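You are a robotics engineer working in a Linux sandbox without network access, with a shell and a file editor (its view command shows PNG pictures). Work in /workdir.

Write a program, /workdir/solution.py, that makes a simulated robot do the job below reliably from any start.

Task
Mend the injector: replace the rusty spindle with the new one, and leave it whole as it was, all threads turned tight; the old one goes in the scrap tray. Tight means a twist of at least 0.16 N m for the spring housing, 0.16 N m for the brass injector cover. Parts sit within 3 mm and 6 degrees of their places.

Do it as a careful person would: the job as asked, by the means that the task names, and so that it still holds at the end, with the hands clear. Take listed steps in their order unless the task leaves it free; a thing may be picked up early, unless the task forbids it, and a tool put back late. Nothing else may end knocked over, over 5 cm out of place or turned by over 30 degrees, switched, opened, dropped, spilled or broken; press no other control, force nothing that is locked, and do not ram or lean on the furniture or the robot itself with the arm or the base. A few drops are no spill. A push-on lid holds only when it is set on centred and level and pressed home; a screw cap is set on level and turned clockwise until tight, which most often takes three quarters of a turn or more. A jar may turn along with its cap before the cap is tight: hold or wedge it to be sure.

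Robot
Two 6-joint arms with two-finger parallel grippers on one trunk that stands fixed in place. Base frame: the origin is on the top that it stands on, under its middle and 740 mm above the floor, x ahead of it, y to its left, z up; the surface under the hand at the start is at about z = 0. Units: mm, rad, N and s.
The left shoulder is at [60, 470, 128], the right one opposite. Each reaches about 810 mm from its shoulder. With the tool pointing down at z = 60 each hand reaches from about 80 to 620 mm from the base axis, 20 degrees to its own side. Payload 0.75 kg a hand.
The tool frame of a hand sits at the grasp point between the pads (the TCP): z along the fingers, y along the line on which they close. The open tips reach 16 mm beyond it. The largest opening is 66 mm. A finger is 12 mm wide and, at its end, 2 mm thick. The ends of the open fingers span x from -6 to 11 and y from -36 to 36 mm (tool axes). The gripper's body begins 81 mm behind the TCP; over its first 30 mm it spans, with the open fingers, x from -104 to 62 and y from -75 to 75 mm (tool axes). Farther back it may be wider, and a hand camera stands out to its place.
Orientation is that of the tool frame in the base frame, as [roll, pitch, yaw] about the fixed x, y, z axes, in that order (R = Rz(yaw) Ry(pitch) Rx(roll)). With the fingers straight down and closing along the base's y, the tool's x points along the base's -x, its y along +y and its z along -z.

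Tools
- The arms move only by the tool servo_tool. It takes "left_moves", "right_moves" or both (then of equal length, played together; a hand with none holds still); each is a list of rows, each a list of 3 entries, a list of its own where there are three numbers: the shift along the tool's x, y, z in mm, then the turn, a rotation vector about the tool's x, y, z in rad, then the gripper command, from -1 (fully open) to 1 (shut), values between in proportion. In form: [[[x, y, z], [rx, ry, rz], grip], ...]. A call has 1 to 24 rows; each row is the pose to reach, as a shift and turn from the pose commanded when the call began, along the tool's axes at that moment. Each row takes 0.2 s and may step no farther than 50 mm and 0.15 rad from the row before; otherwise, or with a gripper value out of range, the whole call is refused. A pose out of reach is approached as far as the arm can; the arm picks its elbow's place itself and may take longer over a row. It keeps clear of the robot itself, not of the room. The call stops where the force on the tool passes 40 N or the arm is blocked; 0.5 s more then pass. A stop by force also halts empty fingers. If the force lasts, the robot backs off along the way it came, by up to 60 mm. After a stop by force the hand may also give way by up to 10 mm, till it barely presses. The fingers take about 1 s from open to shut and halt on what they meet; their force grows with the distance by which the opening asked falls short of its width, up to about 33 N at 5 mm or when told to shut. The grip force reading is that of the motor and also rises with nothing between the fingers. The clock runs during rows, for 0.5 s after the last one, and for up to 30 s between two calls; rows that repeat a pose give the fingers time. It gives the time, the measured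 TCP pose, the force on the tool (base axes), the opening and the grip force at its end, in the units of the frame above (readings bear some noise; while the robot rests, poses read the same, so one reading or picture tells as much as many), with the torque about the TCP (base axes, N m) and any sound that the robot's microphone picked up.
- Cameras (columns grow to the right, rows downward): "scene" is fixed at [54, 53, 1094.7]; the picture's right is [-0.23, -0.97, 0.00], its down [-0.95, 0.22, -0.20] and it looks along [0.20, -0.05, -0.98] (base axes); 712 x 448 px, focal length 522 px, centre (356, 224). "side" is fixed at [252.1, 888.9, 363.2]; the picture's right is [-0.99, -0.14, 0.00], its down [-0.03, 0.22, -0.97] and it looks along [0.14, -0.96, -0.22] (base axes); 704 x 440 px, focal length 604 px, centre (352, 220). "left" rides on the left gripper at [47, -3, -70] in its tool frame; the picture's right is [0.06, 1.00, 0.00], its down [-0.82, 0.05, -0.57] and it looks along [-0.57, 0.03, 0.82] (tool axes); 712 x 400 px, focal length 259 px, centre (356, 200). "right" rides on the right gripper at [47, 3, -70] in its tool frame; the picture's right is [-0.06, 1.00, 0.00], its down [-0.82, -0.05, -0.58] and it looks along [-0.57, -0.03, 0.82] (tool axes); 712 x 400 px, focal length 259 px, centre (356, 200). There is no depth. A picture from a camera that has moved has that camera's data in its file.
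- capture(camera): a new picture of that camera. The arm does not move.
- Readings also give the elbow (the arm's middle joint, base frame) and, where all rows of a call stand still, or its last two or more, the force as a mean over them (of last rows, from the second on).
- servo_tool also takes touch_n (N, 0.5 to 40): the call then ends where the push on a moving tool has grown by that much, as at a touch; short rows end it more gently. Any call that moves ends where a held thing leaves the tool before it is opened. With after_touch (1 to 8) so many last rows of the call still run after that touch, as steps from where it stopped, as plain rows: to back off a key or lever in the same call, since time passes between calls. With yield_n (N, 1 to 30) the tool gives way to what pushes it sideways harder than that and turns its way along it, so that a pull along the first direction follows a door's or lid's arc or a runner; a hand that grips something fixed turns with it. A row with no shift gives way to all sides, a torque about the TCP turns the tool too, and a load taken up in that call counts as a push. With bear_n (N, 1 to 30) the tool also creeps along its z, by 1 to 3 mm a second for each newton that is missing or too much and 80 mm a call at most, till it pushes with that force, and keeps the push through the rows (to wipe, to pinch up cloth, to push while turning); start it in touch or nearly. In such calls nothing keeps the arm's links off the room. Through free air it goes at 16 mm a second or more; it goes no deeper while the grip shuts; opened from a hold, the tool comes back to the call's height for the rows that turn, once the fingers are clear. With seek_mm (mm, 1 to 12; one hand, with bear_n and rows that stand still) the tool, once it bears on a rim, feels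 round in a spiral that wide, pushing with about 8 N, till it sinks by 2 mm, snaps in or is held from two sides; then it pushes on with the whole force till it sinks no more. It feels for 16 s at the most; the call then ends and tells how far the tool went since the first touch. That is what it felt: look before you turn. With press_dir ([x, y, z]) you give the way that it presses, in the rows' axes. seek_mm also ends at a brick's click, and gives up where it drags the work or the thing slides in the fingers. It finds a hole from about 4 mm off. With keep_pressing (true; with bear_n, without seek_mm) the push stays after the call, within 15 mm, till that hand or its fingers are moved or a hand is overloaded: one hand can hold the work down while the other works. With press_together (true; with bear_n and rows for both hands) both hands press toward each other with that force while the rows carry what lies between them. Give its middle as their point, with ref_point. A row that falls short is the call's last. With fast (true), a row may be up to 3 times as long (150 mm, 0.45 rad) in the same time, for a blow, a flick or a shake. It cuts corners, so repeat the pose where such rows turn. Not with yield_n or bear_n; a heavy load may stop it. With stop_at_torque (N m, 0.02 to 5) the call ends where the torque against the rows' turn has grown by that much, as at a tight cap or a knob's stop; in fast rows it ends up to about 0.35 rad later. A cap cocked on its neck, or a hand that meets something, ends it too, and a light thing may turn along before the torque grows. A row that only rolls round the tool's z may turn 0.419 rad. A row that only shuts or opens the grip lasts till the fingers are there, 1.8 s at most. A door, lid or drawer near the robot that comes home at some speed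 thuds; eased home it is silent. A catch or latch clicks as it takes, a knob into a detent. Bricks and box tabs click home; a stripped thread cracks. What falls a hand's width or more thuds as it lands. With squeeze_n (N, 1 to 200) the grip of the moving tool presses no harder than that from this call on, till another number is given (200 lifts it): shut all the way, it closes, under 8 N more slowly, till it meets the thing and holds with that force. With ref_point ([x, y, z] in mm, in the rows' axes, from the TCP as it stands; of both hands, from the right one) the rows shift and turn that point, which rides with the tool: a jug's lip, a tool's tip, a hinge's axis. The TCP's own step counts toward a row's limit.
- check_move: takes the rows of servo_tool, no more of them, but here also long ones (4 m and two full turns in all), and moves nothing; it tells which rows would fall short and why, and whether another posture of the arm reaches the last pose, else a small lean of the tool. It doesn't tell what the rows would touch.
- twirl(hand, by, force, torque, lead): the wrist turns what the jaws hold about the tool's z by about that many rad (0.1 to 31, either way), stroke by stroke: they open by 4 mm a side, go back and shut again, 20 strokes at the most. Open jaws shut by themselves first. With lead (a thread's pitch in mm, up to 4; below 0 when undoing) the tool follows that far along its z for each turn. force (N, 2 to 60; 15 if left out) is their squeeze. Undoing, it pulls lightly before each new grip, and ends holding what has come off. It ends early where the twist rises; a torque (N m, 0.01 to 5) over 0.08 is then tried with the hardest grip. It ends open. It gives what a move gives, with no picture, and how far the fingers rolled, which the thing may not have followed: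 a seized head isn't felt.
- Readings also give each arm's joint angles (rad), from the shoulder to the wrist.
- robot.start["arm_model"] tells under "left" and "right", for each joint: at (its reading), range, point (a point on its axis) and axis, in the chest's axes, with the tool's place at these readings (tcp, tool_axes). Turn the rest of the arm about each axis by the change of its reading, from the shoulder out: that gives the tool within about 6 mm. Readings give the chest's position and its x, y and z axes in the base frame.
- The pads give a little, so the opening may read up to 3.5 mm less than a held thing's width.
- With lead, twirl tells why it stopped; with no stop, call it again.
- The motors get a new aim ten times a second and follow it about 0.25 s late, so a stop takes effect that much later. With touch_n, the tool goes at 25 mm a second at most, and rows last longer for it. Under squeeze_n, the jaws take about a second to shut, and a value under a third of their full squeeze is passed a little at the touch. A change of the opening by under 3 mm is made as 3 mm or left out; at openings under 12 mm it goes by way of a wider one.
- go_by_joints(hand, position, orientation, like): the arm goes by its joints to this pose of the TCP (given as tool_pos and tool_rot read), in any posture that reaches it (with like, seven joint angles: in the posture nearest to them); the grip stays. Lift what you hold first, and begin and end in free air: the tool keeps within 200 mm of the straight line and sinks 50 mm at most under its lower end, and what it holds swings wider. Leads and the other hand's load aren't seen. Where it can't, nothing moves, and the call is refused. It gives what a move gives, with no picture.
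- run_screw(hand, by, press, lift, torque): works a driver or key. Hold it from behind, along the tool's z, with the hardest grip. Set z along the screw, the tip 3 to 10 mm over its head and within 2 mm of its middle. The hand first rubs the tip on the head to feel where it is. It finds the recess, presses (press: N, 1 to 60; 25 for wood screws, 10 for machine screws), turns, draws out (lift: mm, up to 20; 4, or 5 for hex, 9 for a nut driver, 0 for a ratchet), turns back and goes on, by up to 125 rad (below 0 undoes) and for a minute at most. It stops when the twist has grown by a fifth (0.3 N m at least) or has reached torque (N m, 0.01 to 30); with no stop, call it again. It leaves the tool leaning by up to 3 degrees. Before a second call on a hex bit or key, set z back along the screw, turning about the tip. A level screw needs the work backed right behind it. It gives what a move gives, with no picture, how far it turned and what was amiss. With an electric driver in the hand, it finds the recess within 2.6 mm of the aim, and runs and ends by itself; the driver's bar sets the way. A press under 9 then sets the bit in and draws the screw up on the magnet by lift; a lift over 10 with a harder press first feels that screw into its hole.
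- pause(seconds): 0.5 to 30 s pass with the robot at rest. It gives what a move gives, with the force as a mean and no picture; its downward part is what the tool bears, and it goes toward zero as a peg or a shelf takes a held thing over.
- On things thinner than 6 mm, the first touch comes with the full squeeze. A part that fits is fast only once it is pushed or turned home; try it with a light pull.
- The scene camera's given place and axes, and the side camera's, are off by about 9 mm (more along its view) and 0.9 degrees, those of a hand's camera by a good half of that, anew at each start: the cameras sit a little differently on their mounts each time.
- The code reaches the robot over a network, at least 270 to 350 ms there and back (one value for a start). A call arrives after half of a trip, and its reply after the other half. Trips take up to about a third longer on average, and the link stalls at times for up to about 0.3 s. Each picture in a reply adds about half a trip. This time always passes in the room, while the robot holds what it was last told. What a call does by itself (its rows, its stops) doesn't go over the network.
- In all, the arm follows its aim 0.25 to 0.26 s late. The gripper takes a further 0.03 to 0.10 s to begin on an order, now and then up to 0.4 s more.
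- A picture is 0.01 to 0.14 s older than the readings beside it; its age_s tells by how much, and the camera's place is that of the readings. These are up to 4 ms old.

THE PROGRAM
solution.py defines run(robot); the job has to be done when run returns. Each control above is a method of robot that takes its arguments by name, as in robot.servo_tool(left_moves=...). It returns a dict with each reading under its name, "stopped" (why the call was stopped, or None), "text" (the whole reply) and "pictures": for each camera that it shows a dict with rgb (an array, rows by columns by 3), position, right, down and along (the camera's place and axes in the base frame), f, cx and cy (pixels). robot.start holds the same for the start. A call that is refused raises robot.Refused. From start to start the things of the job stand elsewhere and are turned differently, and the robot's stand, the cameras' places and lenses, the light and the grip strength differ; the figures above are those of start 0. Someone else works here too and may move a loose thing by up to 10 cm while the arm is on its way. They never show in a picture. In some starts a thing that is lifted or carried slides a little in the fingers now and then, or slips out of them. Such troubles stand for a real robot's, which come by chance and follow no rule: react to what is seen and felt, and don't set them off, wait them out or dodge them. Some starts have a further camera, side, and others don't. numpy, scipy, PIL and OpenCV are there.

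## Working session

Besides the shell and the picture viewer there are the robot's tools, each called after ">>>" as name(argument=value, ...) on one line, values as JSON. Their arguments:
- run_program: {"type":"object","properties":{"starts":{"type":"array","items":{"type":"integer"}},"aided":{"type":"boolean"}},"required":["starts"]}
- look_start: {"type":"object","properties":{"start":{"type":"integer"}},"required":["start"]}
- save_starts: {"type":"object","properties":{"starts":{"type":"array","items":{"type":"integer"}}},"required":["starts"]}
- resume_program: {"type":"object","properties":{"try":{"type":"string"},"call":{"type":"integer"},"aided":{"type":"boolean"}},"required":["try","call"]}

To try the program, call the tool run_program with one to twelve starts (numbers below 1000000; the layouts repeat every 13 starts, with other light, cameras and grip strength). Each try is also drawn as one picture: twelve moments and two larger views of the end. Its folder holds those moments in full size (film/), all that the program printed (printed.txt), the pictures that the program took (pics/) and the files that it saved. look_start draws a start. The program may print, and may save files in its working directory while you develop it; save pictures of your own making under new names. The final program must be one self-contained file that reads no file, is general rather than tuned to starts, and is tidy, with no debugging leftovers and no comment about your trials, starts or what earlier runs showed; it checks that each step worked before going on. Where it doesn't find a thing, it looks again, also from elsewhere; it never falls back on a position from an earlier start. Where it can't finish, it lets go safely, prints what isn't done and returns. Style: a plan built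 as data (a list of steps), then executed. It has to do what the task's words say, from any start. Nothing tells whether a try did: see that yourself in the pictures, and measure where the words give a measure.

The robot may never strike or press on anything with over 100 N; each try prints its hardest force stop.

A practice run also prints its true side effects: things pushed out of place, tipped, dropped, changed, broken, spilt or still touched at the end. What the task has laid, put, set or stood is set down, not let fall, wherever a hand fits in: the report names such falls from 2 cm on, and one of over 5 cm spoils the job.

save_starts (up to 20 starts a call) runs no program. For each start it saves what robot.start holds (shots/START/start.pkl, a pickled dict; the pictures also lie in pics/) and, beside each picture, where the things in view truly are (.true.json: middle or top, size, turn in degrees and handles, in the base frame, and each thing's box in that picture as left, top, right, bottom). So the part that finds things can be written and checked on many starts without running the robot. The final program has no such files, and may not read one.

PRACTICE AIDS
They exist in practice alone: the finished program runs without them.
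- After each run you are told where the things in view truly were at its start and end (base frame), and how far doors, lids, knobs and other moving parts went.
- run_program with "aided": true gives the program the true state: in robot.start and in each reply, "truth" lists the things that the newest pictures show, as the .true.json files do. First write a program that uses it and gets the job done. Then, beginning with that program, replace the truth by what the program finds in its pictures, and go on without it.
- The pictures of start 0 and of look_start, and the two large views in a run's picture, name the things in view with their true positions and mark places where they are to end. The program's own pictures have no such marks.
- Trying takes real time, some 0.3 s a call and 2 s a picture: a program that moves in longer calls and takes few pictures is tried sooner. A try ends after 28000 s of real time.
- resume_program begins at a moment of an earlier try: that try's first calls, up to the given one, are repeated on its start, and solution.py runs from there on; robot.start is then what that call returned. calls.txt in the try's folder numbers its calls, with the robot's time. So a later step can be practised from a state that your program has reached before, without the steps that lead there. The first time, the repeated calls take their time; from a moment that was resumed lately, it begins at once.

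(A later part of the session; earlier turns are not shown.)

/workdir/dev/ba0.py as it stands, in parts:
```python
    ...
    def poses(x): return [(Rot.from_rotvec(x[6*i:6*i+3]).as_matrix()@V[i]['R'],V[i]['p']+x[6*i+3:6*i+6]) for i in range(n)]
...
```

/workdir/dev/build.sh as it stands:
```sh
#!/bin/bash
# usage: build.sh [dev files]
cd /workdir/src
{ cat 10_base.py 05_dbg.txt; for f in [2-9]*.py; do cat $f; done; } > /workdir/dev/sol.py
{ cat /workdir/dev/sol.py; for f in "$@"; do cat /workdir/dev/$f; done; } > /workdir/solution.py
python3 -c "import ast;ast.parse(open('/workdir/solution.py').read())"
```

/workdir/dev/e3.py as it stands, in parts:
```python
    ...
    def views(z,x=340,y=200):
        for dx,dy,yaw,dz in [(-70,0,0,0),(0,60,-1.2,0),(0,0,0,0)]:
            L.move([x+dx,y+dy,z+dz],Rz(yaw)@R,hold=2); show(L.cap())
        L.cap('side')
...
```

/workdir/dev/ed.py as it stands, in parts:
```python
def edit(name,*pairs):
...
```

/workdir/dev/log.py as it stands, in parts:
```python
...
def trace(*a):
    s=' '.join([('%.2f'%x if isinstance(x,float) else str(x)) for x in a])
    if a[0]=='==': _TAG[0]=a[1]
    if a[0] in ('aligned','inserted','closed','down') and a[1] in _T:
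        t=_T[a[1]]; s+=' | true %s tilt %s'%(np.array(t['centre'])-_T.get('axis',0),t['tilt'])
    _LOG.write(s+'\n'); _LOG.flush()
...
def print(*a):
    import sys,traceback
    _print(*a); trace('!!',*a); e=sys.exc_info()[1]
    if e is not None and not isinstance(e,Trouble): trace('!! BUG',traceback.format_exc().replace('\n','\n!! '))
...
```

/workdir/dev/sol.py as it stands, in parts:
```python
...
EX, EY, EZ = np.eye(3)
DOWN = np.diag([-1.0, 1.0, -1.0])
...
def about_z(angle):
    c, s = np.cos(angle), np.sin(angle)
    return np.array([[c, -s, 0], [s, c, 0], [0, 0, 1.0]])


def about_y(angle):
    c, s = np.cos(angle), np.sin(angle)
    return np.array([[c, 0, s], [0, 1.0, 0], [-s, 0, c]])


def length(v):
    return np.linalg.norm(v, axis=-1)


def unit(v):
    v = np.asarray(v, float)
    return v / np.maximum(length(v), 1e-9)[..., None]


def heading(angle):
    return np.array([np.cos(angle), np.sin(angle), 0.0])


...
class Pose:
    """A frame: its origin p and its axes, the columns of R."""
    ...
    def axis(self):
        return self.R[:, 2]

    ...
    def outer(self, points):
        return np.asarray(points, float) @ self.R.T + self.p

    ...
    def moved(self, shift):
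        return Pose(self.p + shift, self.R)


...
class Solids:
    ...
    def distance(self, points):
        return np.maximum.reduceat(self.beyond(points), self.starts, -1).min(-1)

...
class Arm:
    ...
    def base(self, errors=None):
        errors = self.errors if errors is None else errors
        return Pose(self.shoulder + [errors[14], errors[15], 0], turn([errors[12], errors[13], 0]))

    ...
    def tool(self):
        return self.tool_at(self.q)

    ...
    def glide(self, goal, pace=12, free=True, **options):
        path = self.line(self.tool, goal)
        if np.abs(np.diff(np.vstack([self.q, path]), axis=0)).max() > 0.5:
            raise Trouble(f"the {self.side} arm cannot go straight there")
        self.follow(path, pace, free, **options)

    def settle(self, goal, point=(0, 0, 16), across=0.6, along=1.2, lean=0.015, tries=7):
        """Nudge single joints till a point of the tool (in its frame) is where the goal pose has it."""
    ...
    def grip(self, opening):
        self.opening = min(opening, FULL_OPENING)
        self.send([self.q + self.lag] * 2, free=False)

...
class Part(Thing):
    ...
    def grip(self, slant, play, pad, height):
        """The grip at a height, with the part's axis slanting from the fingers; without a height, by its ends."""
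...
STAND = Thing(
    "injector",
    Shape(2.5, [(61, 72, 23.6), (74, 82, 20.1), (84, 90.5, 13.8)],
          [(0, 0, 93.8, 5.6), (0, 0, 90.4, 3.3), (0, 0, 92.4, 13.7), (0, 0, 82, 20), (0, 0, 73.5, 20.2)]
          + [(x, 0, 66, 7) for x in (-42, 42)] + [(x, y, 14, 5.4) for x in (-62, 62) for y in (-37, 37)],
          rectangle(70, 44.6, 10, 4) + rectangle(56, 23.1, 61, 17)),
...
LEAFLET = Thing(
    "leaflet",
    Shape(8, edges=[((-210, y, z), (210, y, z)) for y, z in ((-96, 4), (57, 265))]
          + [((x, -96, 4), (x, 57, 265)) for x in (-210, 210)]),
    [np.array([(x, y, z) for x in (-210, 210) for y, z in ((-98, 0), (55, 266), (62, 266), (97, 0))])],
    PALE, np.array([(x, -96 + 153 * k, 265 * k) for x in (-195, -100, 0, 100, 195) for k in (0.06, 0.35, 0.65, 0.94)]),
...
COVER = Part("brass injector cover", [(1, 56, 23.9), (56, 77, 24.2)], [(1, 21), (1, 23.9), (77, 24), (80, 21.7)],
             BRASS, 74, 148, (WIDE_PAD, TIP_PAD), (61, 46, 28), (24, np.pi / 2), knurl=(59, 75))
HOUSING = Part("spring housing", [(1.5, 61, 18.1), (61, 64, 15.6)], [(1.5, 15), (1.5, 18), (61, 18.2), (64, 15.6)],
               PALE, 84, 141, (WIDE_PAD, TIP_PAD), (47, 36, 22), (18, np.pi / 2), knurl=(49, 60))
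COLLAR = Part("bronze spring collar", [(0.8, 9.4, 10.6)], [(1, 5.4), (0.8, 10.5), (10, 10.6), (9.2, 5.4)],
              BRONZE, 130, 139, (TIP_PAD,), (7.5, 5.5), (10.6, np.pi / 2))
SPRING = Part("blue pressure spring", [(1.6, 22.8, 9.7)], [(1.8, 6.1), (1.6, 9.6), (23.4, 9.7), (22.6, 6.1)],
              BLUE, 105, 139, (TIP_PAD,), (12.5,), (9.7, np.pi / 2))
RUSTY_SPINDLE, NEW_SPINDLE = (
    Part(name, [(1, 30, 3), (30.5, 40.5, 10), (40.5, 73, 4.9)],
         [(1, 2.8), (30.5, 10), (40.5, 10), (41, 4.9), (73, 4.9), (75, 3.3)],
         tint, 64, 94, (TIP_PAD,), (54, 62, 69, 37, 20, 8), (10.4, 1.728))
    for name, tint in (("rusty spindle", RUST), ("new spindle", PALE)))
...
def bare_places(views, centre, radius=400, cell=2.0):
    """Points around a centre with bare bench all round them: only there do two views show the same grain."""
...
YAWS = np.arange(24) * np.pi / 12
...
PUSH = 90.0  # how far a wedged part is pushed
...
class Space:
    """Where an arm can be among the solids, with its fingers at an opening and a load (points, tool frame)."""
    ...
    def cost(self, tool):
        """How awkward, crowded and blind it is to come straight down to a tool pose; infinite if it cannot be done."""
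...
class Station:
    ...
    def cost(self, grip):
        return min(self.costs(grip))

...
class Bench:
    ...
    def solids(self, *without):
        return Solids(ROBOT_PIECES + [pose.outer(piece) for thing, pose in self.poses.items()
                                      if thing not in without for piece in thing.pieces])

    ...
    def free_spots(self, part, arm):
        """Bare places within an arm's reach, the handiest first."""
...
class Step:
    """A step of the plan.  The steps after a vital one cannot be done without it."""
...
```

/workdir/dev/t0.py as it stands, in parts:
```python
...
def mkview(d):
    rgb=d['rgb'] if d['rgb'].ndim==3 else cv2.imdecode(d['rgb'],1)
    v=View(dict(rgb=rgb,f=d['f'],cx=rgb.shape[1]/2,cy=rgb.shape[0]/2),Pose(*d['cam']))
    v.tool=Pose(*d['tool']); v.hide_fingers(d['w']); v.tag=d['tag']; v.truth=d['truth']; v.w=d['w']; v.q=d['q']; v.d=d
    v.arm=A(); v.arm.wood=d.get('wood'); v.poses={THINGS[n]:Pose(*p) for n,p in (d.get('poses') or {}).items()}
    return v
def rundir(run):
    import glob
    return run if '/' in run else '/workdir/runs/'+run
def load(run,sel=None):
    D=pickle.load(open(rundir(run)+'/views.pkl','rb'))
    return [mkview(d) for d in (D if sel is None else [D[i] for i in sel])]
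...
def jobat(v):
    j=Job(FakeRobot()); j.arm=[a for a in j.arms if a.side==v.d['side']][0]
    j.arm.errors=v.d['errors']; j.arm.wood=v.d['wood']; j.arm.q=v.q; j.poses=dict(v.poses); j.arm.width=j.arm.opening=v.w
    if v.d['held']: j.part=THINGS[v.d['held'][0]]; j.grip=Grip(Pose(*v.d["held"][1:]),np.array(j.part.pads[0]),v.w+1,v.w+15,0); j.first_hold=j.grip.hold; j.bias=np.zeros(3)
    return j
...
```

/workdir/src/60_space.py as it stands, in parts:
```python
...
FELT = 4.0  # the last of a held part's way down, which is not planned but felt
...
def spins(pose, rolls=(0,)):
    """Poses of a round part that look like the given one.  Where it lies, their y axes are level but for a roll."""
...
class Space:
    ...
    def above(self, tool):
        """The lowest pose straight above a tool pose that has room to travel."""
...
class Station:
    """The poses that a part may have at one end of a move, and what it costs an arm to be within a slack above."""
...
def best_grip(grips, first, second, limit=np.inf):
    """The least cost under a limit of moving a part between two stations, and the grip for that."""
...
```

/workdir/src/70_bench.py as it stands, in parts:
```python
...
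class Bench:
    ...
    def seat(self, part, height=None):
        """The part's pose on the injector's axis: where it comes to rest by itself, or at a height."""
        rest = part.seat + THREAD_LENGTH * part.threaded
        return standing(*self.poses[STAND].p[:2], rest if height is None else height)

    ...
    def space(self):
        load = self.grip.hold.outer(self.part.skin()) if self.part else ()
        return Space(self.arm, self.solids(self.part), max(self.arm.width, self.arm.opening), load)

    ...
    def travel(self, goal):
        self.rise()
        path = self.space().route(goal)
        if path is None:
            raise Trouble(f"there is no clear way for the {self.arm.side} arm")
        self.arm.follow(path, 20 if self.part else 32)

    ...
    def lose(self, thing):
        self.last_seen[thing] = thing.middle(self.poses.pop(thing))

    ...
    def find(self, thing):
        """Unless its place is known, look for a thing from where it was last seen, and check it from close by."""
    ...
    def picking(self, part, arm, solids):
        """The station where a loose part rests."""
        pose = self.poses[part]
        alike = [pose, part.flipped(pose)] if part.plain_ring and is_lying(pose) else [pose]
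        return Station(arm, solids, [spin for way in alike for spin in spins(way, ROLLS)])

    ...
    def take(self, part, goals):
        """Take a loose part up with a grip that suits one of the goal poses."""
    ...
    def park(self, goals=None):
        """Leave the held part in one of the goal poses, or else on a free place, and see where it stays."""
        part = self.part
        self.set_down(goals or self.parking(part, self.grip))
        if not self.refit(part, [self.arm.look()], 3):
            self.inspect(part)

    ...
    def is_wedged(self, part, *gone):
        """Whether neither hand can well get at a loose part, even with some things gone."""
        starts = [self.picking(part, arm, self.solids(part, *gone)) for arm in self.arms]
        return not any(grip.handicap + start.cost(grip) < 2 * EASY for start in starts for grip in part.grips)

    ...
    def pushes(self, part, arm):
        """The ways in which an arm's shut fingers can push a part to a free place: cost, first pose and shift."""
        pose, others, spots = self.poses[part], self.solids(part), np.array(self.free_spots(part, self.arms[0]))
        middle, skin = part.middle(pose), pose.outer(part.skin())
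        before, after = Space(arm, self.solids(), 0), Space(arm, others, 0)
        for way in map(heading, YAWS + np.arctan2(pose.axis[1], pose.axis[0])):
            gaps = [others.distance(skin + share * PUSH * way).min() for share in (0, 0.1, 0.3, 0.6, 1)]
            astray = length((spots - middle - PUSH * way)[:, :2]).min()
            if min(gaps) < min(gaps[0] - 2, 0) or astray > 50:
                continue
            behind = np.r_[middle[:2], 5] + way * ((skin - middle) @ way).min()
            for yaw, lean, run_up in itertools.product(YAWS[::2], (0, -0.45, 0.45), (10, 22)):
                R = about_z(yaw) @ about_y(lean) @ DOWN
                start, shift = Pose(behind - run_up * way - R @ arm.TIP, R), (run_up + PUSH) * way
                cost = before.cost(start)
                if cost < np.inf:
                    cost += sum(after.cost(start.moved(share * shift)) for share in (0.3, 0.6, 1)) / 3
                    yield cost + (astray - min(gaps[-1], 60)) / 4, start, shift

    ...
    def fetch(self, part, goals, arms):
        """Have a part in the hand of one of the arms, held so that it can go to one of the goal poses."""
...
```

```bash
cd /workdir; cat src/40_things.py src/60_space.py; cat dev/t40.py; cat dev/log.py; cat dev/drop4.py
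```

```text
# ---------------------------------------------------------------- the things

PLAY, TIGHT_PLAY = 14.0, 7.0  # how much wider than a part the fingers open

# Tints: weights of redness and blueness against the bench's wood, and the range over which the tint sets in.
PALE, LIGHT_WOOD, BLUE = (-1, 1, 0.3, 0.48), (-1, 1, 0.2, 0.34), (-1, 1, 0.75, 1.0)
RED, RUST, BRASS, BRONZE = (1, 0, 0.3, 0.45), (1, 0, 0.08, 0.22), (0, -1, 0.1, 0.35), (1, -1, 0.1, 0.3)


def rectangle(a, b, z, cut):
    """The four edges of a level rectangle with half sides a and b, without its corners."""
    return ([((cut - a, side * b, z), (a - cut, side * b, z)) for side in (1, -1)]
            + [((side * a, cut - b, z), (side * a, b - cut, z)) for side in (1, -1)])


def yawed(pose, count, span=2 * np.pi):
    return [standing(0, 0, yaw=span * k / count) @ pose for k in range(count)]


@dataclass(eq=False)
class Thing:
    """Its outline, its convex pieces, the points (core) that show its tint, and the ways it rests at the origin."""
    name: str
    shape: Shape
    pieces: list
    tint: tuple
    core: np.ndarray
    rests: list
    cell: float
    height: float

    def middle(self, pose):
        return pose.outer([0, 0, self.height / 2])


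@dataclass(eq=False)
class Grip:
    """A way to hold a part: its pose and the point between the pads in the tool frame, its width there, the
    fingers' opening round it, and how ill it is liked."""
    hold: Pose
    pad: np.ndarray
    width: float
    opening: float
    handicap: float


class Part(Thing):
    """A round part of the injector, with its foot at the origin.

    seat is the foot's height when the part is in place and mouth the height where it starts to go on.  It is
    taken with one of the points pads of the tool at one of the heights holds, best the first.  It lies with its
    middle at the height lying[0], tipped by the angle lying[1].  If threaded, it is knurled between two heights."""

    def __init__(self, name, drums, rims, tint, seat, mouth, pads, holds, lying, knurl=()):
        height, widest = max(z for z, _ in rims), max(radius for _, _, radius in drums)
        core = [[0, 0, z] for low, high, _ in drums for z in np.linspace(low, high, 3)]
        core += [point for low, high, radius in drums if radius > 6
                 for point in ring(0.75 * radius, (low + high) / 2, count=5)]
        tipped = about_y(-lying[1])
        super().__init__(name, Shape(widest / 11, drums, [(0, 0, z, radius) for z, radius in rims]),
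                         [drum(radius, low, high) for low, high, radius in drums], tint, np.array(core),
                         [standing(0, 0)] + yawed(Pose(lying[0] * EZ - tipped[:, 2] * height / 2, tipped), 24),
                         max(2.5, widest / 4.5), height)
        self.seat, self.mouth, self.pads, self.holds = seat, mouth, pads, holds
        self.threaded, self.plain_ring, self.stands_firm = bool(knurl), len(drums) == 1, drums[0][2] > widest / 2
        self.knurl = np.array([ring(widest, z, count=180) for z in np.linspace(*knurl, 6)]) if knurl else None
        self.leanings = [pose for tip in (1.1, 2.2) for pose in yawed(self.resting(np.zeros(3), about_y(tip)), 8)]
        self.hangings = [pose for tip in (0.22, 0.48) for pose in yawed(Pose(np.zeros(3), about_y(tip)), 12)]
        self.snags = grid(spread(6, 2), spread(6, 2), np.arange(min(seat + 6, mouth - 30), mouth + 3, 2))
        ways = itertools.product(spread(2.55, 0.15), (PLAY, TIGHT_PLAY), pads, holds + (None,) * self.plain_ring)
        self.grips = sorted(itertools.starmap(self.grip, ways), key=lambda grip: grip.handicap)

    def diameter(self, z):
        return 2 * max(radius for low, high, radius in self.shape.drums if low <= z <= high)

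    def skin(self):
        """Points all over it."""
        return np.vstack([ring(share * radius, z, count=count) for low, high, radius in self.shape.drums
                          for z in np.linspace(low, high, 4) for share, count in ((0, 1), (1, 8))])

    def grip(self, slant, play, pad, height):
        """The grip at a height, with the part's axis slanting from the fingers; without a height, by its ends."""
        R, handicap = DOWN @ about_y(-slant), 1.5 * (PLAY - play) + 8 * self.pads.index(pad)
        if height is None:
            R, height, width = R @ about_y(np.pi / 2) @ turn(EX * np.pi / 2), self.height / 2, self.height
            handicap += 12 + abs(slant)
        else:
            width, lever = self.diameter(height), self.threaded * abs((height - self.height / 2) * np.sin(slant))
            end_on, foot_unseen = np.exp(-((slant - 0.55) / 0.33) ** 2), max(-slant - 0.9, 0)
            handicap += 2 * self.holds.index(height) + 4 * abs(slant) + 4 * end_on + 5 * foot_unseen + 0.5 * lever
        return Grip(Pose(pad - R[:, 2] * height, R), np.array(pad), width, min(width + play, FULL_OPENING), handicap)

    def flipped(self, pose):
        return pose @ Pose(self.height * EZ, DOWN)

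    def resting(self, place, R):
        """Its pose with the axes R when it touches the level of a place, with its middle over the place."""
        lowest = (np.vstack(self.pieces) @ R[2]).min()
        return Pose(np.r_[place[:2] - R[:2, 2] * self.height / 2, place[2] - lowest], R)


STAND = Thing(
    "injector",
    Shape(2.5, [(61, 72, 23.6), (74, 82, 20.1), (84, 90.5, 13.8)],
          [(0, 0, 93.8, 5.6), (0, 0, 90.4, 3.3), (0, 0, 92.4, 13.7), (0, 0, 82, 20), (0, 0, 73.5, 20.2)]
          + [(x, 0, 66, 7) for x in (-42, 42)] + [(x, y, 14, 5.4) for x in (-62, 62) for y in (-37, 37)],
          rectangle(70, 44.6, 10, 4) + rectangle(56, 23.1, 61, 17)),
    [grid((-70, 70), (-45, 45), (0, 14)), grid((-56, 56), (-23, 23), (0, 66)), grid((-9, 9), (-50, 50), (52, 70)),
     drum(23.6, 60, 73), drum(20, 70, 84), drum(13.8, 80, 94)],
    RUST, grid((-50, -20, 20, 50), (-37, 37), [10]), yawed(standing(0, 0), 24, np.pi), 4.0, 94)
TRAY = Thing(
    "scrap tray", Shape(3, edges=rectangle(64.5, 49.5, 24.2, 10)),
    [grid((x - 3, x + 3), (-50, 50), (0, 28)) for x in (-62, 62)]
    + [grid((-65, 65), (y - 3, y + 3), (0, 28)) for y in (-47, 47)] + [grid((-65, 65), (-50, 50), (0, 4))],
    RED, grid((-52, 0, 52), (-37, 0, 37), [15]), yawed(standing(0, 0), 24, np.pi), 4.0, 28)
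BLOCK = Thing(
    "spindle block", Shape(3, circles=[(x, 0, 30, 4) for x in (-25, 25)], edges=rectangle(55, 25, 29.5, 3)),
    [grid((-55, 55), (-25, 25), (0, 30))],
    LIGHT_WOOD, grid((-48, -12, 12, 48), (-18, 18), [30]), yawed(standing(0, 0), 24, np.pi), 4.0, 30)
LEAFLET = Thing(
    "leaflet",
    Shape(8, edges=[((-210, y, z), (210, y, z)) for y, z in ((-96, 4), (57, 265))]
          + [((x, -96, 4), (x, 57, 265)) for x in (-210, 210)]),
    [np.array([(x, y, z) for x in (-210, 210) for y, z in ((-98, 0), (55, 266), (62, 266), (97, 0))])],
    PALE, np.array([(x, -96 + 153 * k, 265 * k) for x in (-195, -100, 0, 100, 195) for k in (0.06, 0.35, 0.65, 0.94)]),
    yawed(standing(0, 0), 90), 8.0, 265)
TRAY_FLOOR = 4.0
# Places on the tray's floor and on the stand's plate where a part can come to rest.
LEDGES = {TRAY: grid(spread(48, 3), spread(33, 3), [TRAY_FLOOR]), STAND: grid(spread(66, 3), spread(42, 3), [10])}
THREAD_LENGTH, THREAD_TURNS = 5.0, 3.0

WIDE_PAD, TIP_PAD = (0, 0, 3), (3, 0, 11.5)
COVER = Part("brass injector cover", [(1, 56, 23.9), (56, 77, 24.2)], [(1, 21), (1, 23.9), (77, 24), (80, 21.7)],
             BRASS, 74, 148, (WIDE_PAD, TIP_PAD), (61, 46, 28), (24, np.pi / 2), knurl=(59, 75))
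HOUSING = Part("spring housing", [(1.5, 61, 18.1), (61, 64, 15.6)], [(1.5, 15), (1.5, 18), (61, 18.2), (64, 15.6)],
               PALE, 84, 141, (WIDE_PAD, TIP_PAD), (47, 36, 22), (18, np.pi / 2), knurl=(49, 60))
COLLAR = Part("bronze spring collar", [(0.8, 9.4, 10.6)], [(1, 5.4), (0.8, 10.5), (10, 10.6), (9.2, 5.4)],
              BRONZE, 130, 139, (TIP_PAD,), (7.5, 5.5), (10.6, np.pi / 2))
SPRING = Part("blue pressure spring", [(1.6, 22.8, 9.7)], [(1.8, 6.1), (1.6, 9.6), (23.4, 9.7), (22.6, 6.1)],
              BLUE, 105, 139, (TIP_PAD,), (12.5,), (9.7, np.pi / 2))
RUSTY_SPINDLE, NEW_SPINDLE = (
    Part(name, [(1, 30, 3), (30.5, 40.5, 10), (40.5, 73, 4.9)],
         [(1, 2.8), (30.5, 10), (40.5, 10), (41, 4.9), (73, 4.9), (75, 3.3)],
         tint, 64, 94, (TIP_PAD,), (54, 62, 69, 37, 20, 8), (10.4, 1.728))
    for name, tint in (("rusty spindle", RUST), ("new spindle", PALE)))

INJECTOR_PARTS = (RUSTY_SPINDLE, SPRING, COLLAR, HOUSING, COVER)

# The robot's own trunk and arm bases.
ROBOT_PIECES = [drum(72, 0, 60), drum(60, 60, 120), np.vstack([ring(50, 120), ring(50, 640, x=-200)])] + [
    piece for y in (470, -470) for piece in (drum(120, 0, 25, 60, y), drum(70, 0, 170, 60, y))]



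# ---------------------------------------------------------------- room for the hand

TRAVEL_FLOOR = 80.0  # no loose thing is taller
TRAVEL_ROOM = 15.0
FELT = 4.0  # the last of a held part's way down, which is not planned but felt
YAWS = np.arange(24) * np.pi / 12
ROLLS = spread(0.6, 0.2)
REACH = 620.0
EASY = 23.0  # a move that costs more is better made in two
PUSH = 90.0  # how far a wedged part is pushed

# Balls (x, y, z, radius) round the gripper's rail, its two camera housings and the wrist, in the tool frame.
BODY_BALLS = ([(x, y, -92, 20) for x in (-20, 20) for y in (-64, -32, 0, 32, 64)]
              + [(48, 0, -86, 24), (42, 0, -115, 26), (-55, 0, -110, 30)]
              + [(x, y, z, 30) for x, z in ((-95, -125), (-75, -155)) for y in (-15, 15)]
              + [(0, 0, z, 45) for z in (-130, -165, -200)])


def hand_balls(opening):
    finger = [(x, y, 16.5 - 58.5 * k, 0.5) for k in np.linspace(0, 1, 10)
              for x in np.linspace(-2 - 28 * k, 8 + 12 * k, 4) for y in (0, 2.5 + 12.5 * k)]
    finger = np.array(finger + [(x, 12, -62, 20) for x in (-14, 10)]) + [0, opening / 2, 0, 0]
    return np.vstack([finger, finger * [1, -1, 1, 1], BODY_BALLS])


def spins(pose, rolls=(0,)):
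    """Poses of a round part that look like the given one.  Where it lies, their y axes are level but for a roll."""
    if not is_lying(pose):
        return [Pose(pose.p, about_z(yaw) if is_upright(pose) else about_z(yaw) @ DOWN) for yaw in YAWS]
    side = unit(np.cross(EZ, pose.axis))
    return [Pose(pose.p, np.c_[np.cross(y, pose.axis), y, pose.axis] @ about_z(roll))
            for y in (side, -side) for roll in rolls]


class Space:
    """Where an arm can be among the solids, with its fingers at an opening and a load (points, tool frame)."""

    def __init__(self, arm, solids, opening, load=()):
        self.arm, self.solids = arm, solids
        self.balls = np.vstack([hand_balls(opening)] + [np.r_[point, 0] for point in load])

    def clearances(self, q):
        """How far each ball of the hand and the arm is from the solids, and how far from the bench."""
        elbow, wrist, tool = arm_frames(q + self.arm.errors[:6])
        links = np.vstack([0.65 * elbow, 0.82 * elbow, np.linspace(elbow, wrist, 8)])
        centres = self.arm.base().outer(np.vstack([tool.outer(self.balls[:, :3]), links]))
        return np.array([self.solids.distance(centres), centres[:, 2]]) - np.r_[self.balls[:, 3], [45] * len(links)]

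    def room(self, q, floor=0.0):
        """The least clearance from the solids and from a level floor."""
        return (self.clearances(q).min(1) - [0, floor]).min()

    def base_gap(self, q):
        """How far the hand is from the room round the arm's own base, which the robot refuses to enter."""
        x, y, z = arm_frames(q)[2].outer(self.balls[:, :3]).T
        return (np.maximum(np.hypot(x, y) - 109, z + 47) - np.maximum(self.balls[:, 3], 20)).min()

    def blind(self, q, point):
        return self.solids.hide(point[None], self.arm.camera_at(q).p)[0]

    @staticmethod
    def strain(q):
        """How awkward a posture is."""
        tightness = np.maximum(0.3 - np.minimum(q - JOINT_LOW, JOINT_HIGH - q), 0).sum()
        return 5 * tightness + 3 * max(1.2 - q[2], 0) + abs(q[3]) + 3 * max(0.8 - q[4], 0) + 0.5 * abs(q[5])

    def cost(self, tool):
        """How awkward, crowded and blind it is to come straight down to a tool pose; infinite if it cannot be done."""
        postures, crowding = [], 0.0
        for rise in (0, 20, 45, 90):
            postures.append(self.arm.joints(tool.moved(EZ * rise)))
            if not within_limits(postures[-1]):
                return np.inf
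            clearances = self.clearances(postures[-1])
            if clearances.min() < 0:
                return np.inf
            crowding = max(crowding, np.log1p(np.exp(-clearances / 4).sum(1)).sum())
        gap = self.base_gap(postures[0])
        if gap < -2:
            return np.inf
        troubles = [length(turn_of(tool.R @ other.R.T)) < 0.5
                    for other in self.arm.shunned if length(tool.p - other.p) < 20]
        leeway = np.minimum(postures - JOINT_LOW, JOINT_HIGH - postures).min()
        return (self.strain(postures[0]) + 3 * np.exp(-leeway / 0.03) + 20 * abs(tool.R[2, 1]) + 2 * crowding
                + 4 * self.blind(postures[0], tool.p) + 2 * max(8 - gap, 0)
                + 2 * len(troubles) + 4 * sum(troubles) ** 2)

    def above(self, tool):
        """The lowest pose straight above a tool pose that has room to travel."""
        best, most = tool, -np.inf
        for rise in range(0, 220, 5):
            q = self.arm.joints(tool.moved(EZ * rise))
            if rise and not within_limits(q):
                break
            room = self.room(q, TRAVEL_FLOOR)
            if room > most + 0.5:
                best, most = tool.moved(EZ * rise), room
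            if room >= TRAVEL_ROOM:
                break
        return best

    def route(self, goal):
        """Joint angles from here to a tool pose, or None.  The shoulder lifts the hand as far as the way needs."""
        start, end = self.arm.q, self.arm.joints(goal)
        best, most = None, 4.0
        for lift in np.outer(np.linspace(0, 0.5, 11), np.eye(6)[1]):
            if any(self.room(q - lift) < min(self.room(q) - 2, 4) for q in (start, end)):
                break
            across = np.linspace(start - lift, end - lift, 20)
            room = min(self.room(q, TRAVEL_FLOOR) for q in across)
            if room > most:
                best, most = np.vstack([across, end]), room
            if room > TRAVEL_ROOM - 4:
                break
        return best if within_limits(end) else None

    def viewpoints(self, target, height, count, lean_cost):
        """Tool poses, with the fingertips no lower than a height, that show a point from different sides."""
        options = []
        for yaw, lean, rise in itertools.product(YAWS, (0, -0.45, 0.45, -0.9, 0.9), (0, 35, 80)):
            R = about_z(yaw) @ about_y(lean) @ DOWN
            tool = Pose(target - R[:, 2] * (16 + (height + rise - target[2]) / np.cos(lean)), R)
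            q = self.arm.joints(tool)
            near = length(tool.p - self.arm.shoulder) < REACH
            if near and within_limits(q) and self.room(q, TRAVEL_FLOOR) > TRAVEL_ROOM - 2:
                cost = 8 * self.strain(q) + 1.5 * rise + lean_cost * lean ** 2 + 150 * self.blind(q, target)
                options.append((self.arm.camera_at(q).p, cost, tool))
        chosen = []
        while options and len(chosen) < count:
            merits = [min([length(eye - other) for other, _, _ in chosen], default=0) - cost
                      for eye, cost, _ in options]
            chosen.append(options.pop(int(np.argmax(merits))))
        return sorted((tool for _, _, tool in chosen), key=lambda tool: self.arm.joints(tool)[5])


class Station:
    """The poses that a part may have at one end of a move, and what it costs an arm to be within a slack above."""

    def __init__(self, arm, solids, poses, slack=0.0):
        self.arm, self.solids, self.poses, self.slack = arm, solids, poses, slack
        self.known = {}

    def costs(self, grip):
        if grip not in self.known:
            space, tool = Space(self.arm, self.solids, grip.opening), grip.hold.inverse()
            self.known[grip] = [space.cost(pose.moved(self.slack * EZ) @ tool) for pose in self.poses]
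        return self.known[grip]

    def cost(self, grip):
        return min(self.costs(grip))

    def pose(self, grip):
        return self.poses[np.argmin(self.costs(grip))]


def best_grip(grips, first, second, limit=np.inf):
    """The least cost under a limit of moving a part between two stations, and the grip for that."""
    least, best = np.inf, None
    for grip in grips:
        if grip.handicap < limit and grip.handicap + first.cost(grip) < limit:
            cost = grip.handicap + first.cost(grip) + second.cost(grip)
            if cost < limit:
                least, limit, best = cost, cost, grip
    return least, best
from t0 import *
cv2.setNumThreads(1)
for run,i in (('039_start115',169),('041_start122',373),('041_start120',257)):
    D=pickle.load(open(rundir(run)+'/views.pkl','rb'))
    S=[mkview(d) for d in D if d['tag'].startswith('survey')]
    v=mkview(D[i]); j=jobat(v); j.bare=bare_places(S,j.poses[STAND].p)
    part={169:COVER,373:HOUSING,257:NEW_SPINDLE}[i]; t=time.time()
    print(run,part.middle(j.poses[part]),j.poses[part].axis,'wedged',j.is_wedged(part),time.time()-t); t=time.time()
    P=sorted(j.pushes(part,j.arm),key=lambda p:p[0]); print(len(P),time.time()-t)
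    for c,s,sh in P[:4]: print('  ',round(c,1),s.outer(Arm.TIP),s.axis,sh,j.arm.joints(s))


# ---- dev logging
VIEWS=[]; _T={}; _TAG=['']; _LOG=open('log.txt','w')
def trace(*a):
    s=' '.join([('%.2f'%x if isinstance(x,float) else str(x)) for x in a])
    if a[0]=='==': _TAG[0]=a[1]
    if a[0] in ('aligned','inserted','closed','down') and a[1] in _T:
        t=_T[a[1]]; s+=' | true %s tilt %s'%(np.array(t['centre'])-_T.get('axis',0),t['tilt'])
    _LOG.write(s+'\n'); _LOG.flush()
_print=print
def print(*a):
    import sys,traceback
    _print(*a); trace('!!',*a); e=sys.exc_info()[1]
    if e is not None and not isinstance(e,Trouble): trace('!! BUG',traceback.format_exc().replace('\n','\n!! '))
def TRUTH(reply): return {t['name']:t for t in reply.get('truth',[]) if 'centre' in t and t['name'] not in ('carton','wax tin')}
_read=Arm.read
def _rd(self,reply):
    _read(self,reply)
    T=TRUTH(reply)
    if 'axis' not in _T and COVER.name in T: _T['axis']=np.array(T[COVER.name]['centre'])*[1,1,0]
    job=_JOB[0] if _JOB else None
    for n,t in T.items():
        if n in _T and length(np.array(t['centre'])-_T[n]['centre'])>3 and not (job and job.part and job.part.name==n):
            trace('   ~moved',reply['clock'],n,_T[n]['centre'],'->',t['centre'],t['tilt'],'tool',self.tool.p)
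        _T[n]=t
    ex=[l for l in reply.get('text','').split('\n') if l and not l.startswith(('right','chest','left','clock'))]
    F=reply.get(self.side+'_ft_force')
    if F is not None and length(np.array(F))>25: trace('   ~force',reply['clock'],F,self.tool.p)
    if reply.get('stopped') or any('sound' in l or 'heard' in l for l in ex): trace('   ~reply',reply.get('clock'),reply.get('stopped'),ex)
Arm.read=_rd
_look=Arm.look
def _lk(self):
    v=_look(self); J=_JOB[0]
    VIEWS.append(dict(tag=_TAG[0],rgb=cv2.imencode('.jpg',v.rgb,[1,97,cv2.IMWRITE_JPEG_SAMPLING_FACTOR,cv2.IMWRITE_JPEG_SAMPLING_FACTOR_444])[1],f=v.f,q=v.q,w=self.width,truth=dict(_T),clock=self.reply['clock'],
        poses={t.name:(p.p,p.R) for t,p in J.poses.items()},held=None if not J.part else (J.part.name,J.grip.hold.p,J.grip.hold.R),side=self.side))
    trace('   [view %d]'%(len(VIEWS)-1))
    return v
Arm.look=_lk
_JOB=[]; _init=Job.__init__
def _in(self,robot): _init(self,robot); _JOB.append(self)
Job.__init__=_in
_run=run
def run(robot):
    try: _run(robot)
    finally:
        import resource
        trace('end',_JOB[0].arm.reply['clock'],_time.time()-_T0,'cpu',_time.process_time(),'MB',resource.getrusage(0).ru_maxrss//1024)
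        for d in VIEWS:
            a=[a for a in _JOB[0].arms if a.side==d['side']][0]; c,t=a.camera_at(d['q']),a.tool_at(d['q'])
            d.update(cam=(c.p,c.R),tool=(t.p,t.R),wood=a.wood,errors=a.errors)
        _pickle.dump(VIEWS,open('views.pkl','wb'))
cv2.setNumThreads(1)
import ctypes as _ct
    for _n in ('scipy_openblas_set_num_threads64_','scipy_openblas_set_num_threads'):
        if hasattr(_ct.CDLL(_l),_n): getattr(_ct.CDLL(_l),_n)(1)

# ---- forced drops in the first lift off the bench; each part is then fetched and parked again
_follow=Arm.follow; _DROP={}; _DEAD=set()
def _fo(self,path,pace,free=True,**o):
    J=_JOB[0]
    if 'rng' not in _DROP: _DROP['rng']=np.random.default_rng(int(abs(self.robot.start['pictures']['scene']['position'][0])*1000)+int(self.robot.start['pictures']['scene']['rgb'].sum())+_SEED)
    rng=_DROP['rng']; key=_TAG[0]
    if J.part and self is J.arm and not _DROP.get('busy') and key.startswith('cycle') and J.part.name in key:
        if key not in _DROP: _DROP[key]=rng.uniform(40,92)
        feet=[(self.tool_at(q)@J.grip.hold).outer(J.part.skin())[:,2].min() for q in path]
        if _DROP[key] and max(feet)>_DROP[key]:
            k=int(np.argmax(np.array(feet)>_DROP[key]))+1; _DROP['busy']=1; _DROP[key]=0
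            _follow(self,path[:k],pace,free)
            _DROP['busy']=0
            trace('   ~DROP',J.part.name,(self.tool@J.grip.hold).p)
            self.grip(J.grip.width+12); self.opening=0
            raise Trouble('forced drop')
    return _follow(self,path,pace,free,**o)
Arm.follow=_fo
_SEED=7; ATTEMPTS=6; _BUSY={}
def _cycle(job,part):
    if _BUSY.get(part,_TAG[0])!=_TAG[0]: return
    _BUSY[part]=_TAG[0]
    job.find(part)
    if not job.part and job.on_injector(part): job.set_aside(part)
    job.fetch(part,spins(job.seat(part)),job.arms[:1])
    job.park(); del _BUSY[part]; trace('!! recovered',part.name)
PLAN=PLAN[:9]+[Step(f'cycle {k} {p.name}',_cycle,(p,),vital=False) for k,p in enumerate([COVER,NEW_SPINDLE,HOUSING,SPRING,COLLAR]*2)]
_print=lambda *a:None
```

```bash
cd /workdir/dev; ./build.sh log.py; cat > t41.py <<'EOF'
from t0 import *
cv2.setNumThreads(1)
run,i='041_start122',373
D=pickle.load(open(rundir(run)+'/views.pkl','rb'))
S=[mkview(d) for d in D if d['tag'].startswith('survey')]
v=mkview(D[i]); j=jobat(v); j.bare=bare_places(S,j.poses[STAND].p)
part=HOUSING; arm=j.arm
print(part.middle(j.poses[part]),j.poses[part].axis, arm.base().p)
print({t.name:p.p for t,p in j.poses.items()})
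pose, others, spots = j.poses[part], j.solids(part), np.array(j.free_spots(part, j.arms[0]))
middle, skin = part.middle(pose), pose.outer(part.skin())
before, after = Space(arm, j.solids(), 0), Space(arm, others, 0)
for a in YAWS + np.arctan2(pose.axis[1], pose.axis[0]):
    way=heading(a)
    gaps = [others.distance(skin + share * PUSH * way).min() for share in (0, 0.1, 0.3, 0.6, 1)]
    astray = length((spots - middle - PUSH * way)[:, :2]).min()
    ok=not(min(gaps) < min(gaps[0] - 2, 0) or astray > 50)
    best=[]
    if ok:
        behind = np.r_[middle[:2], 5] + way * ((skin - middle) @ way).min()
        for yaw, lean, run_up in itertools.product(YAWS[::2], (0, -0.45, 0.45,-0.8,0.8), (10, 22)):
            R = about_z(yaw) @ about_y(lean) @ DOWN
            start, shift = Pose(behind - run_up * way - R @ arm.TIP, R), (run_up + PUSH) * way
            c=[before.cost(start)]+[after.cost(start.moved(share * shift)) for share in (0.3, 0.6, 1)]
            best.append((sum(np.minimum(c,1000)),np.round(c,1),round(yaw,2),lean,run_up))
        best.sort(key=lambda b:b[0])
    print(way,np.array(gaps),round(astray),ok,best[:2])
EOF
python3 t41.py
```

```text
[183.91 396.32  19.39] [-0.72 -0.69  0.06] [ 60.2 469.9 128.1]
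{'leaflet': array([491.35, 291.66,  -0.23]), 'scrap tray': array([324.16, -34.77,   0.7 ]), 'injector': array([239.14, 190.  ,   0.59]), 'spindle block': array([139.  ,  55.04,   0.71]), 'rusty spindle': array([308.9 , -58.81,  16.49]), 'blue pressure spring': array([338.62, 247.82,  -0.  ]), 'bronze spring collar': array([325.61, 318.39,   0.02]), 'brass injector cover': array([357.42, 129.28,  -0.  ]), 'new spindle': array([311.23, 155.69,  16.27]), 'spring housing': array([206.85, 418.55,  17.41])}
[-0.72 -0.7   0.  ] [5.25 5.11 4.82 4.71 4.76] 81 False []
[-0.51 -0.86  0.  ] [ 5.25  7.44 11.82 18.71 28.1 ] 61 False []
[-0.27 -0.96  0.  ] [ 5.25  9.62 18.38 31.82 31.89] 41 True [(np.float64(1044.9591683517074), array([13.1, 20.1, 11.8,  inf]), np.float64(5.76), 0.45, 22), (np.float64(1050.207893931146), array([21.3, 19.6,  9.3,  inf]), np.float64(5.76), 0.45, 10)]
[-0.02 -1.    0.  ] [ 5.25 11.51 24.03 42.82 22.35] 22 True [(np.float64(2009.9799115780147), array([inf, inf, 4.7, 5.3]), np.float64(5.76), 0.45, 10), (np.float64(2011.2197282904783), array([inf, inf, 5.9, 5.3]), np.float64(5.76), 0.45, 22)]
[ 0.24 -0.97  0.  ] [ 5.25 12.97 28.41 48.82 14.19] 13 True [(np.float64(2009.7478726021393), array([inf, inf, 4.7, 5. ]), np.float64(0.0), 0.45, 10), (np.float64(2009.933829743762), array([inf, inf, 4.7, 5.2]), np.float64(5.76), 0.45, 22)]
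[ 0.49 -0.87  0.  ] [ 5.25 13.9  31.21 54.41 23.49] 3 True [(np.float64(1034.9688963739288), array([ inf, 25.1,  4.7,  5.2]), np.float64(5.76), 0.45, 10), (np.float64(2009.6679865982928), array([inf, inf, 4.7, 4.9]), np.float64(0.0), 0.45, 22)]
[ 0.7  -0.72  0.  ] [ 5.25 14.25 32.24 59.24 38.06] 21 True [(np.float64(1022.1034806051115), array([ inf, 12.3,  4.7,  5.1]), np.float64(5.76), 0.45, 10), (np.float64(1029.5238415078002), array([ inf, 14.2,  7. ,  8.2]), np.float64(2.09), -0.45, 10)]
[ 0.86 -0.51  0.  ] [ 5.25 13.98 31.43 57.62 39.19] 44 True [(np.float64(1034.5517505468829), array([ inf, 21.9,  6.2,  6.5]), np.float64(1.57), -0.45, 10), (np.float64(2009.6232522247822), array([inf, inf, 4.7, 4.9]), np.float64(5.76), 0.45, 10)]
[ 0.96 -0.27  0.  ] [ 5.25 13.11 28.84 52.43 48.15] 66 False []
[ 1.   -0.02  0.  ] [ 5.25 11.71 24.64 44.82 53.45] 85 False []
[0.97 0.24 0.  ] [ 5.25  9.87 19.12 39.64 51.2 ] 100 False []
[0.87 0.49 0.  ] [ 5.25  7.71 12.65 31.23 54.27] 83 False []
[0.72 0.7  0.  ] [ 5.25  5.39  6.32 20.19 38.68] 62 False []
[0.51 0.86 0.  ] [ 5.25  3.06 -0.15  7.25 17.12] 47 False []
[0.27 0.96 0.  ] [ 5.25  0.87 -3.81 -3.81 -3.69] 48 False []
[0.02 1.   0.  ] [  5.25  -1.01  -8.25 -10.36 -10.36] 63 False []
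[-0.24  0.97  0.  ] [  5.25  -2.47 -10.36 -10.37 -10.37] 85 False []
[-0.49  0.87  0.  ] [  5.25  -3.41 -10.36 -10.37 -21.27] 109 False []
[-0.7   0.72  0.  ] [  5.25  -3.75 -10.36 -10.37 -31.13] 132 False []
[-0.86  0.51  0.  ] [  5.25  -3.48 -10.36 -10.37 -28.12] 145 False []
[-0.96  0.27  0.  ] [  5.25  -2.62 -10.36 -10.37 -19.96] 138 False []
[-1.    0.02  0.  ] [  5.25  -1.22  -8.41 -10.36 -10.37] 129 False []
[-0.97 -0.24  0.  ] [ 5.25  0.62 -6.27 -8.76 -9.33] 116 False []
[-0.87 -0.49  0.  ] [ 5.25  2.78 -2.15 -7.5  -7.5 ] 99 False []
```

```bash
cd /workdir/dev; cat > e_tmp.py <<'EOF'
from ed import edit
edit('60_space.py','PUSH = 90.0  # how far a wedged part is pushed','PUSHES = (55.0, 90.0)  # how far a wedged part is pushed')
edit('70_bench.py',
'''        for way in map(heading, YAWS + np.arctan2(pose.axis[1], pose.axis[0])):
            gaps = [others.distance(skin + share * PUSH * way).min() for share in (0, 0.1, 0.3, 0.6, 1)]
            astray = length((spots - middle - PUSH * way)[:, :2]).min()
''','''        for way, far in itertools.product(map(heading, YAWS + np.arctan2(pose.axis[1], pose.axis[0])), PUSHES):
            gaps = [others.distance(skin + share * far * way).min() for share in (0, 0.1, 0.3, 0.6, 1)]
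            astray = length((spots - middle - far * way)[:, :2]).min()
''','(run_up + PUSH) * way','(run_up + far) * way')
EOF
python3 e_tmp.py; ./build.sh log.py; python3 t40.py
cat > drop5.py <<'EOF'

# ---- parts are shoved against the arm's base or the leaflet; each is then fetched and parked again
ATTEMPTS=6; _BUSY={}; _RNG=[]
def _wedge(job,part,where):
    if not _RNG: _RNG.append(np.random.default_rng(int(abs(job.arm.robot.start['pictures']['scene']['position'][0])*1000)))
    rng=_RNG[0]; arm=job.arms[0]
    job.find(part)
    if job.part: job.park()
    solids=job.solids(part); start=job.picking(part,arm,solids)
    for k in range(60):
        if where=='base':
            a=rng.uniform(-1.25,0.3); way=-heading(a); edge=np.r_[arm.base().p[:2],0]-120*way
        else:
            L=job.poses[LEAFLET]; way=L.R[:,1]*[1,1,0]; edge=L.outer([rng.uniform(-200,200),-98,0])*[1,1,0]
        spot=edge-way*(85 if where=='base' else 70)
        yaw=np.arctan2(way[1],way[0])+rng.choice([-1,1])*np.pi/2+rng.normal(0,0.1)
        rest=min(part.rests[1:],key=lambda r:-abs(r.axis[:2]@heading(yaw)[:2]))
        pose=rest.moved(spot); skin=pose.outer(part.skin())
        if solids.distance(skin).min()<15 or length(spot-arm.shoulder)>560: continue
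        if best_grip(part.grips,start,Station(arm,solids,spins(pose),FELT))[0]>45: continue
        far=(edge@way-(skin@way).max())-3
        behind=np.r_[spot[:2],5]+way*((skin-spot)@way).min()
        sp=Space(arm,solids,0); opts=[]
        for y,lean in itertools.product(YAWS[::2],(0,-0.45,0.45)):
            R=about_z(y)@about_y(lean)@DOWN; s=Pose(behind-15*way-R@arm.TIP,R); sh=(15+far-3)*way
            opts.append((sp.cost(s)+sp.cost(s.moved(sh/2))+sp.cost(s.moved(sh)),s,sh))
        c,s,sh=min(opts,key=lambda o:o[0])
        if c<120: break
    else:
        trace('!! no wedge place',part.name,where); return
    job.take(part,spins(pose)); job.park(spins(pose))
    job.travel(job.space().above(s)); arm.grip(0); arm.glide(s.moved(10*EZ),8); arm.settle(s,across=2.0)
    arm.glide(s.moved(sh),4,free=False,touch_n=15)
    arm.glide(arm.tool.moved(5*EZ-10*unit(sh)),4)
    job.lose(part); job.last_seen[part]=edge-way*15; job.find(part)
    trace('!! wedged',part.name,where,part.middle(job.poses[part]),job.poses[part].axis,job.is_wedged(part),job.solids(part).distance(job.poses[part].outer(part.skin())).min())
def _cycle(job,part):
    job.find(part)
    job.fetch(part,spins(job.seat(part)),job.arms[:1])
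    job.park(); trace('!! recovered',part.name)
PLAN=PLAN[:9]+[s for k,(p,w) in enumerate([(COVER,'base'),(SPRING,'leaflet'),(HOUSING,'base'),(NEW_SPINDLE,'base'),(COLLAR,'base'),(COVER,'leaflet'),(NEW_SPINDLE,'leaflet')])
   for s in (Step(f'wedge {k} {p.name}',_wedge,(p,w),vital=False),Step(f'cycle {k} {p.name}',_cycle,(p,),vital=False))]
_print=lambda *a:None
EOF
./build.sh log.py drop5.py; cat sum.sh
```

```text
039_start115 [183.72 402.35  24.33] [-0.66 -0.75  0.02] wedged True 1.503793716430664
66 0.6254634857177734
   20.2 [207.56 450.63   5.  ] [-0.43  0.   -0.9 ] [-44.26 -89.67   0.  ] [-0.08 -0.02  2.47 -0.05  1.16 -0.04]
   22.2 [212.87 461.39   5.  ] [-0.38 -0.22 -0.9 ] [ -49.58 -100.43    0.  ] [ 0.17 -0.03  2.49 -0.19  1.14 -0.23]
   23.0 [212.87 461.39   5.  ] [-0.38 -0.22 -0.9 ] [-34.08 -69.05   0.  ] [ 0.17 -0.03  2.49 -0.19  1.14 -0.23]
   24.3 [212.87 461.39   5.  ] [-0.38  0.22 -0.9 ] [-34.08 -69.05   0.  ] [-0.24 -0.02  2.48  0.12  1.14  0.21]
041_start122 [183.91 396.32  19.39] [-0.72 -0.69  0.06] wedged True 1.3748207092285156
8 0.39111328125
   29.5 [199.64 451.54   5.  ] [-0.38  0.22 -0.9 ] [-21.1  -74.05   0.  ] [-0.29 -0.05  2.52  0.22  1.16  0.24]
   37.6 [196.36 440.     5.  ] [-0.38  0.22 -0.9 ] [-17.82 -62.51   0.  ] [-0.34 -0.05  2.52  0.19  1.16  0.2 ]
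   42.6 [199.64 451.54   5.  ] [-0.22  0.38 -0.9 ] [-21.1  -74.05   0.  ] [-0.48 -0.13  2.6   0.37  1.12 -2.68]
   inf [199.64 451.54   5.  ] [-0.38  0.22 -0.9 ] [-21.1  -74.05   0.  ] [-0.28 -0.07  2.54  0.22  1.16 -2.9 ]
041_start120 [166.28 348.51  10.4 ] [ 0.78  0.61 -0.16] wedged False 0.13442683219909668
247 1.8183174133300781
   4.5 [120.06 312.62   5.  ] [ 0.  0. -1.] [88.45 68.71  0.  ] [-1.23 -0.33  2.69  0.13  0.8   1.38]
   4.6 [120.06 312.62   5.  ] [ 0.  0. -1.] [88.45 68.71  0.  ] [-1.2  -0.33  2.69  0.13  0.8  -1.73]
   4.9 [124.17 330.78   5.  ] [ 0.  0. -1.] [59.9  25.23  0.  ] [-1.13 -0.39  2.74  0.13  0.81 -1.66]
   5.5 [120.06 312.62   5.  ] [ 0.  0. -1.] [88.45 68.71  0.  ] [-1.23 -0.32  2.69  0.13  0.8   0.86]
#!/bin/bash
for d in "$@"; do echo "######## $d"; grep -a "^== .* [1-9] [0-9.]*$\|~\|^!!\|^end" /workdir/runs/$d/log.txt | grep -v "torque grew" | cut -c1-${W:-190}; done
```

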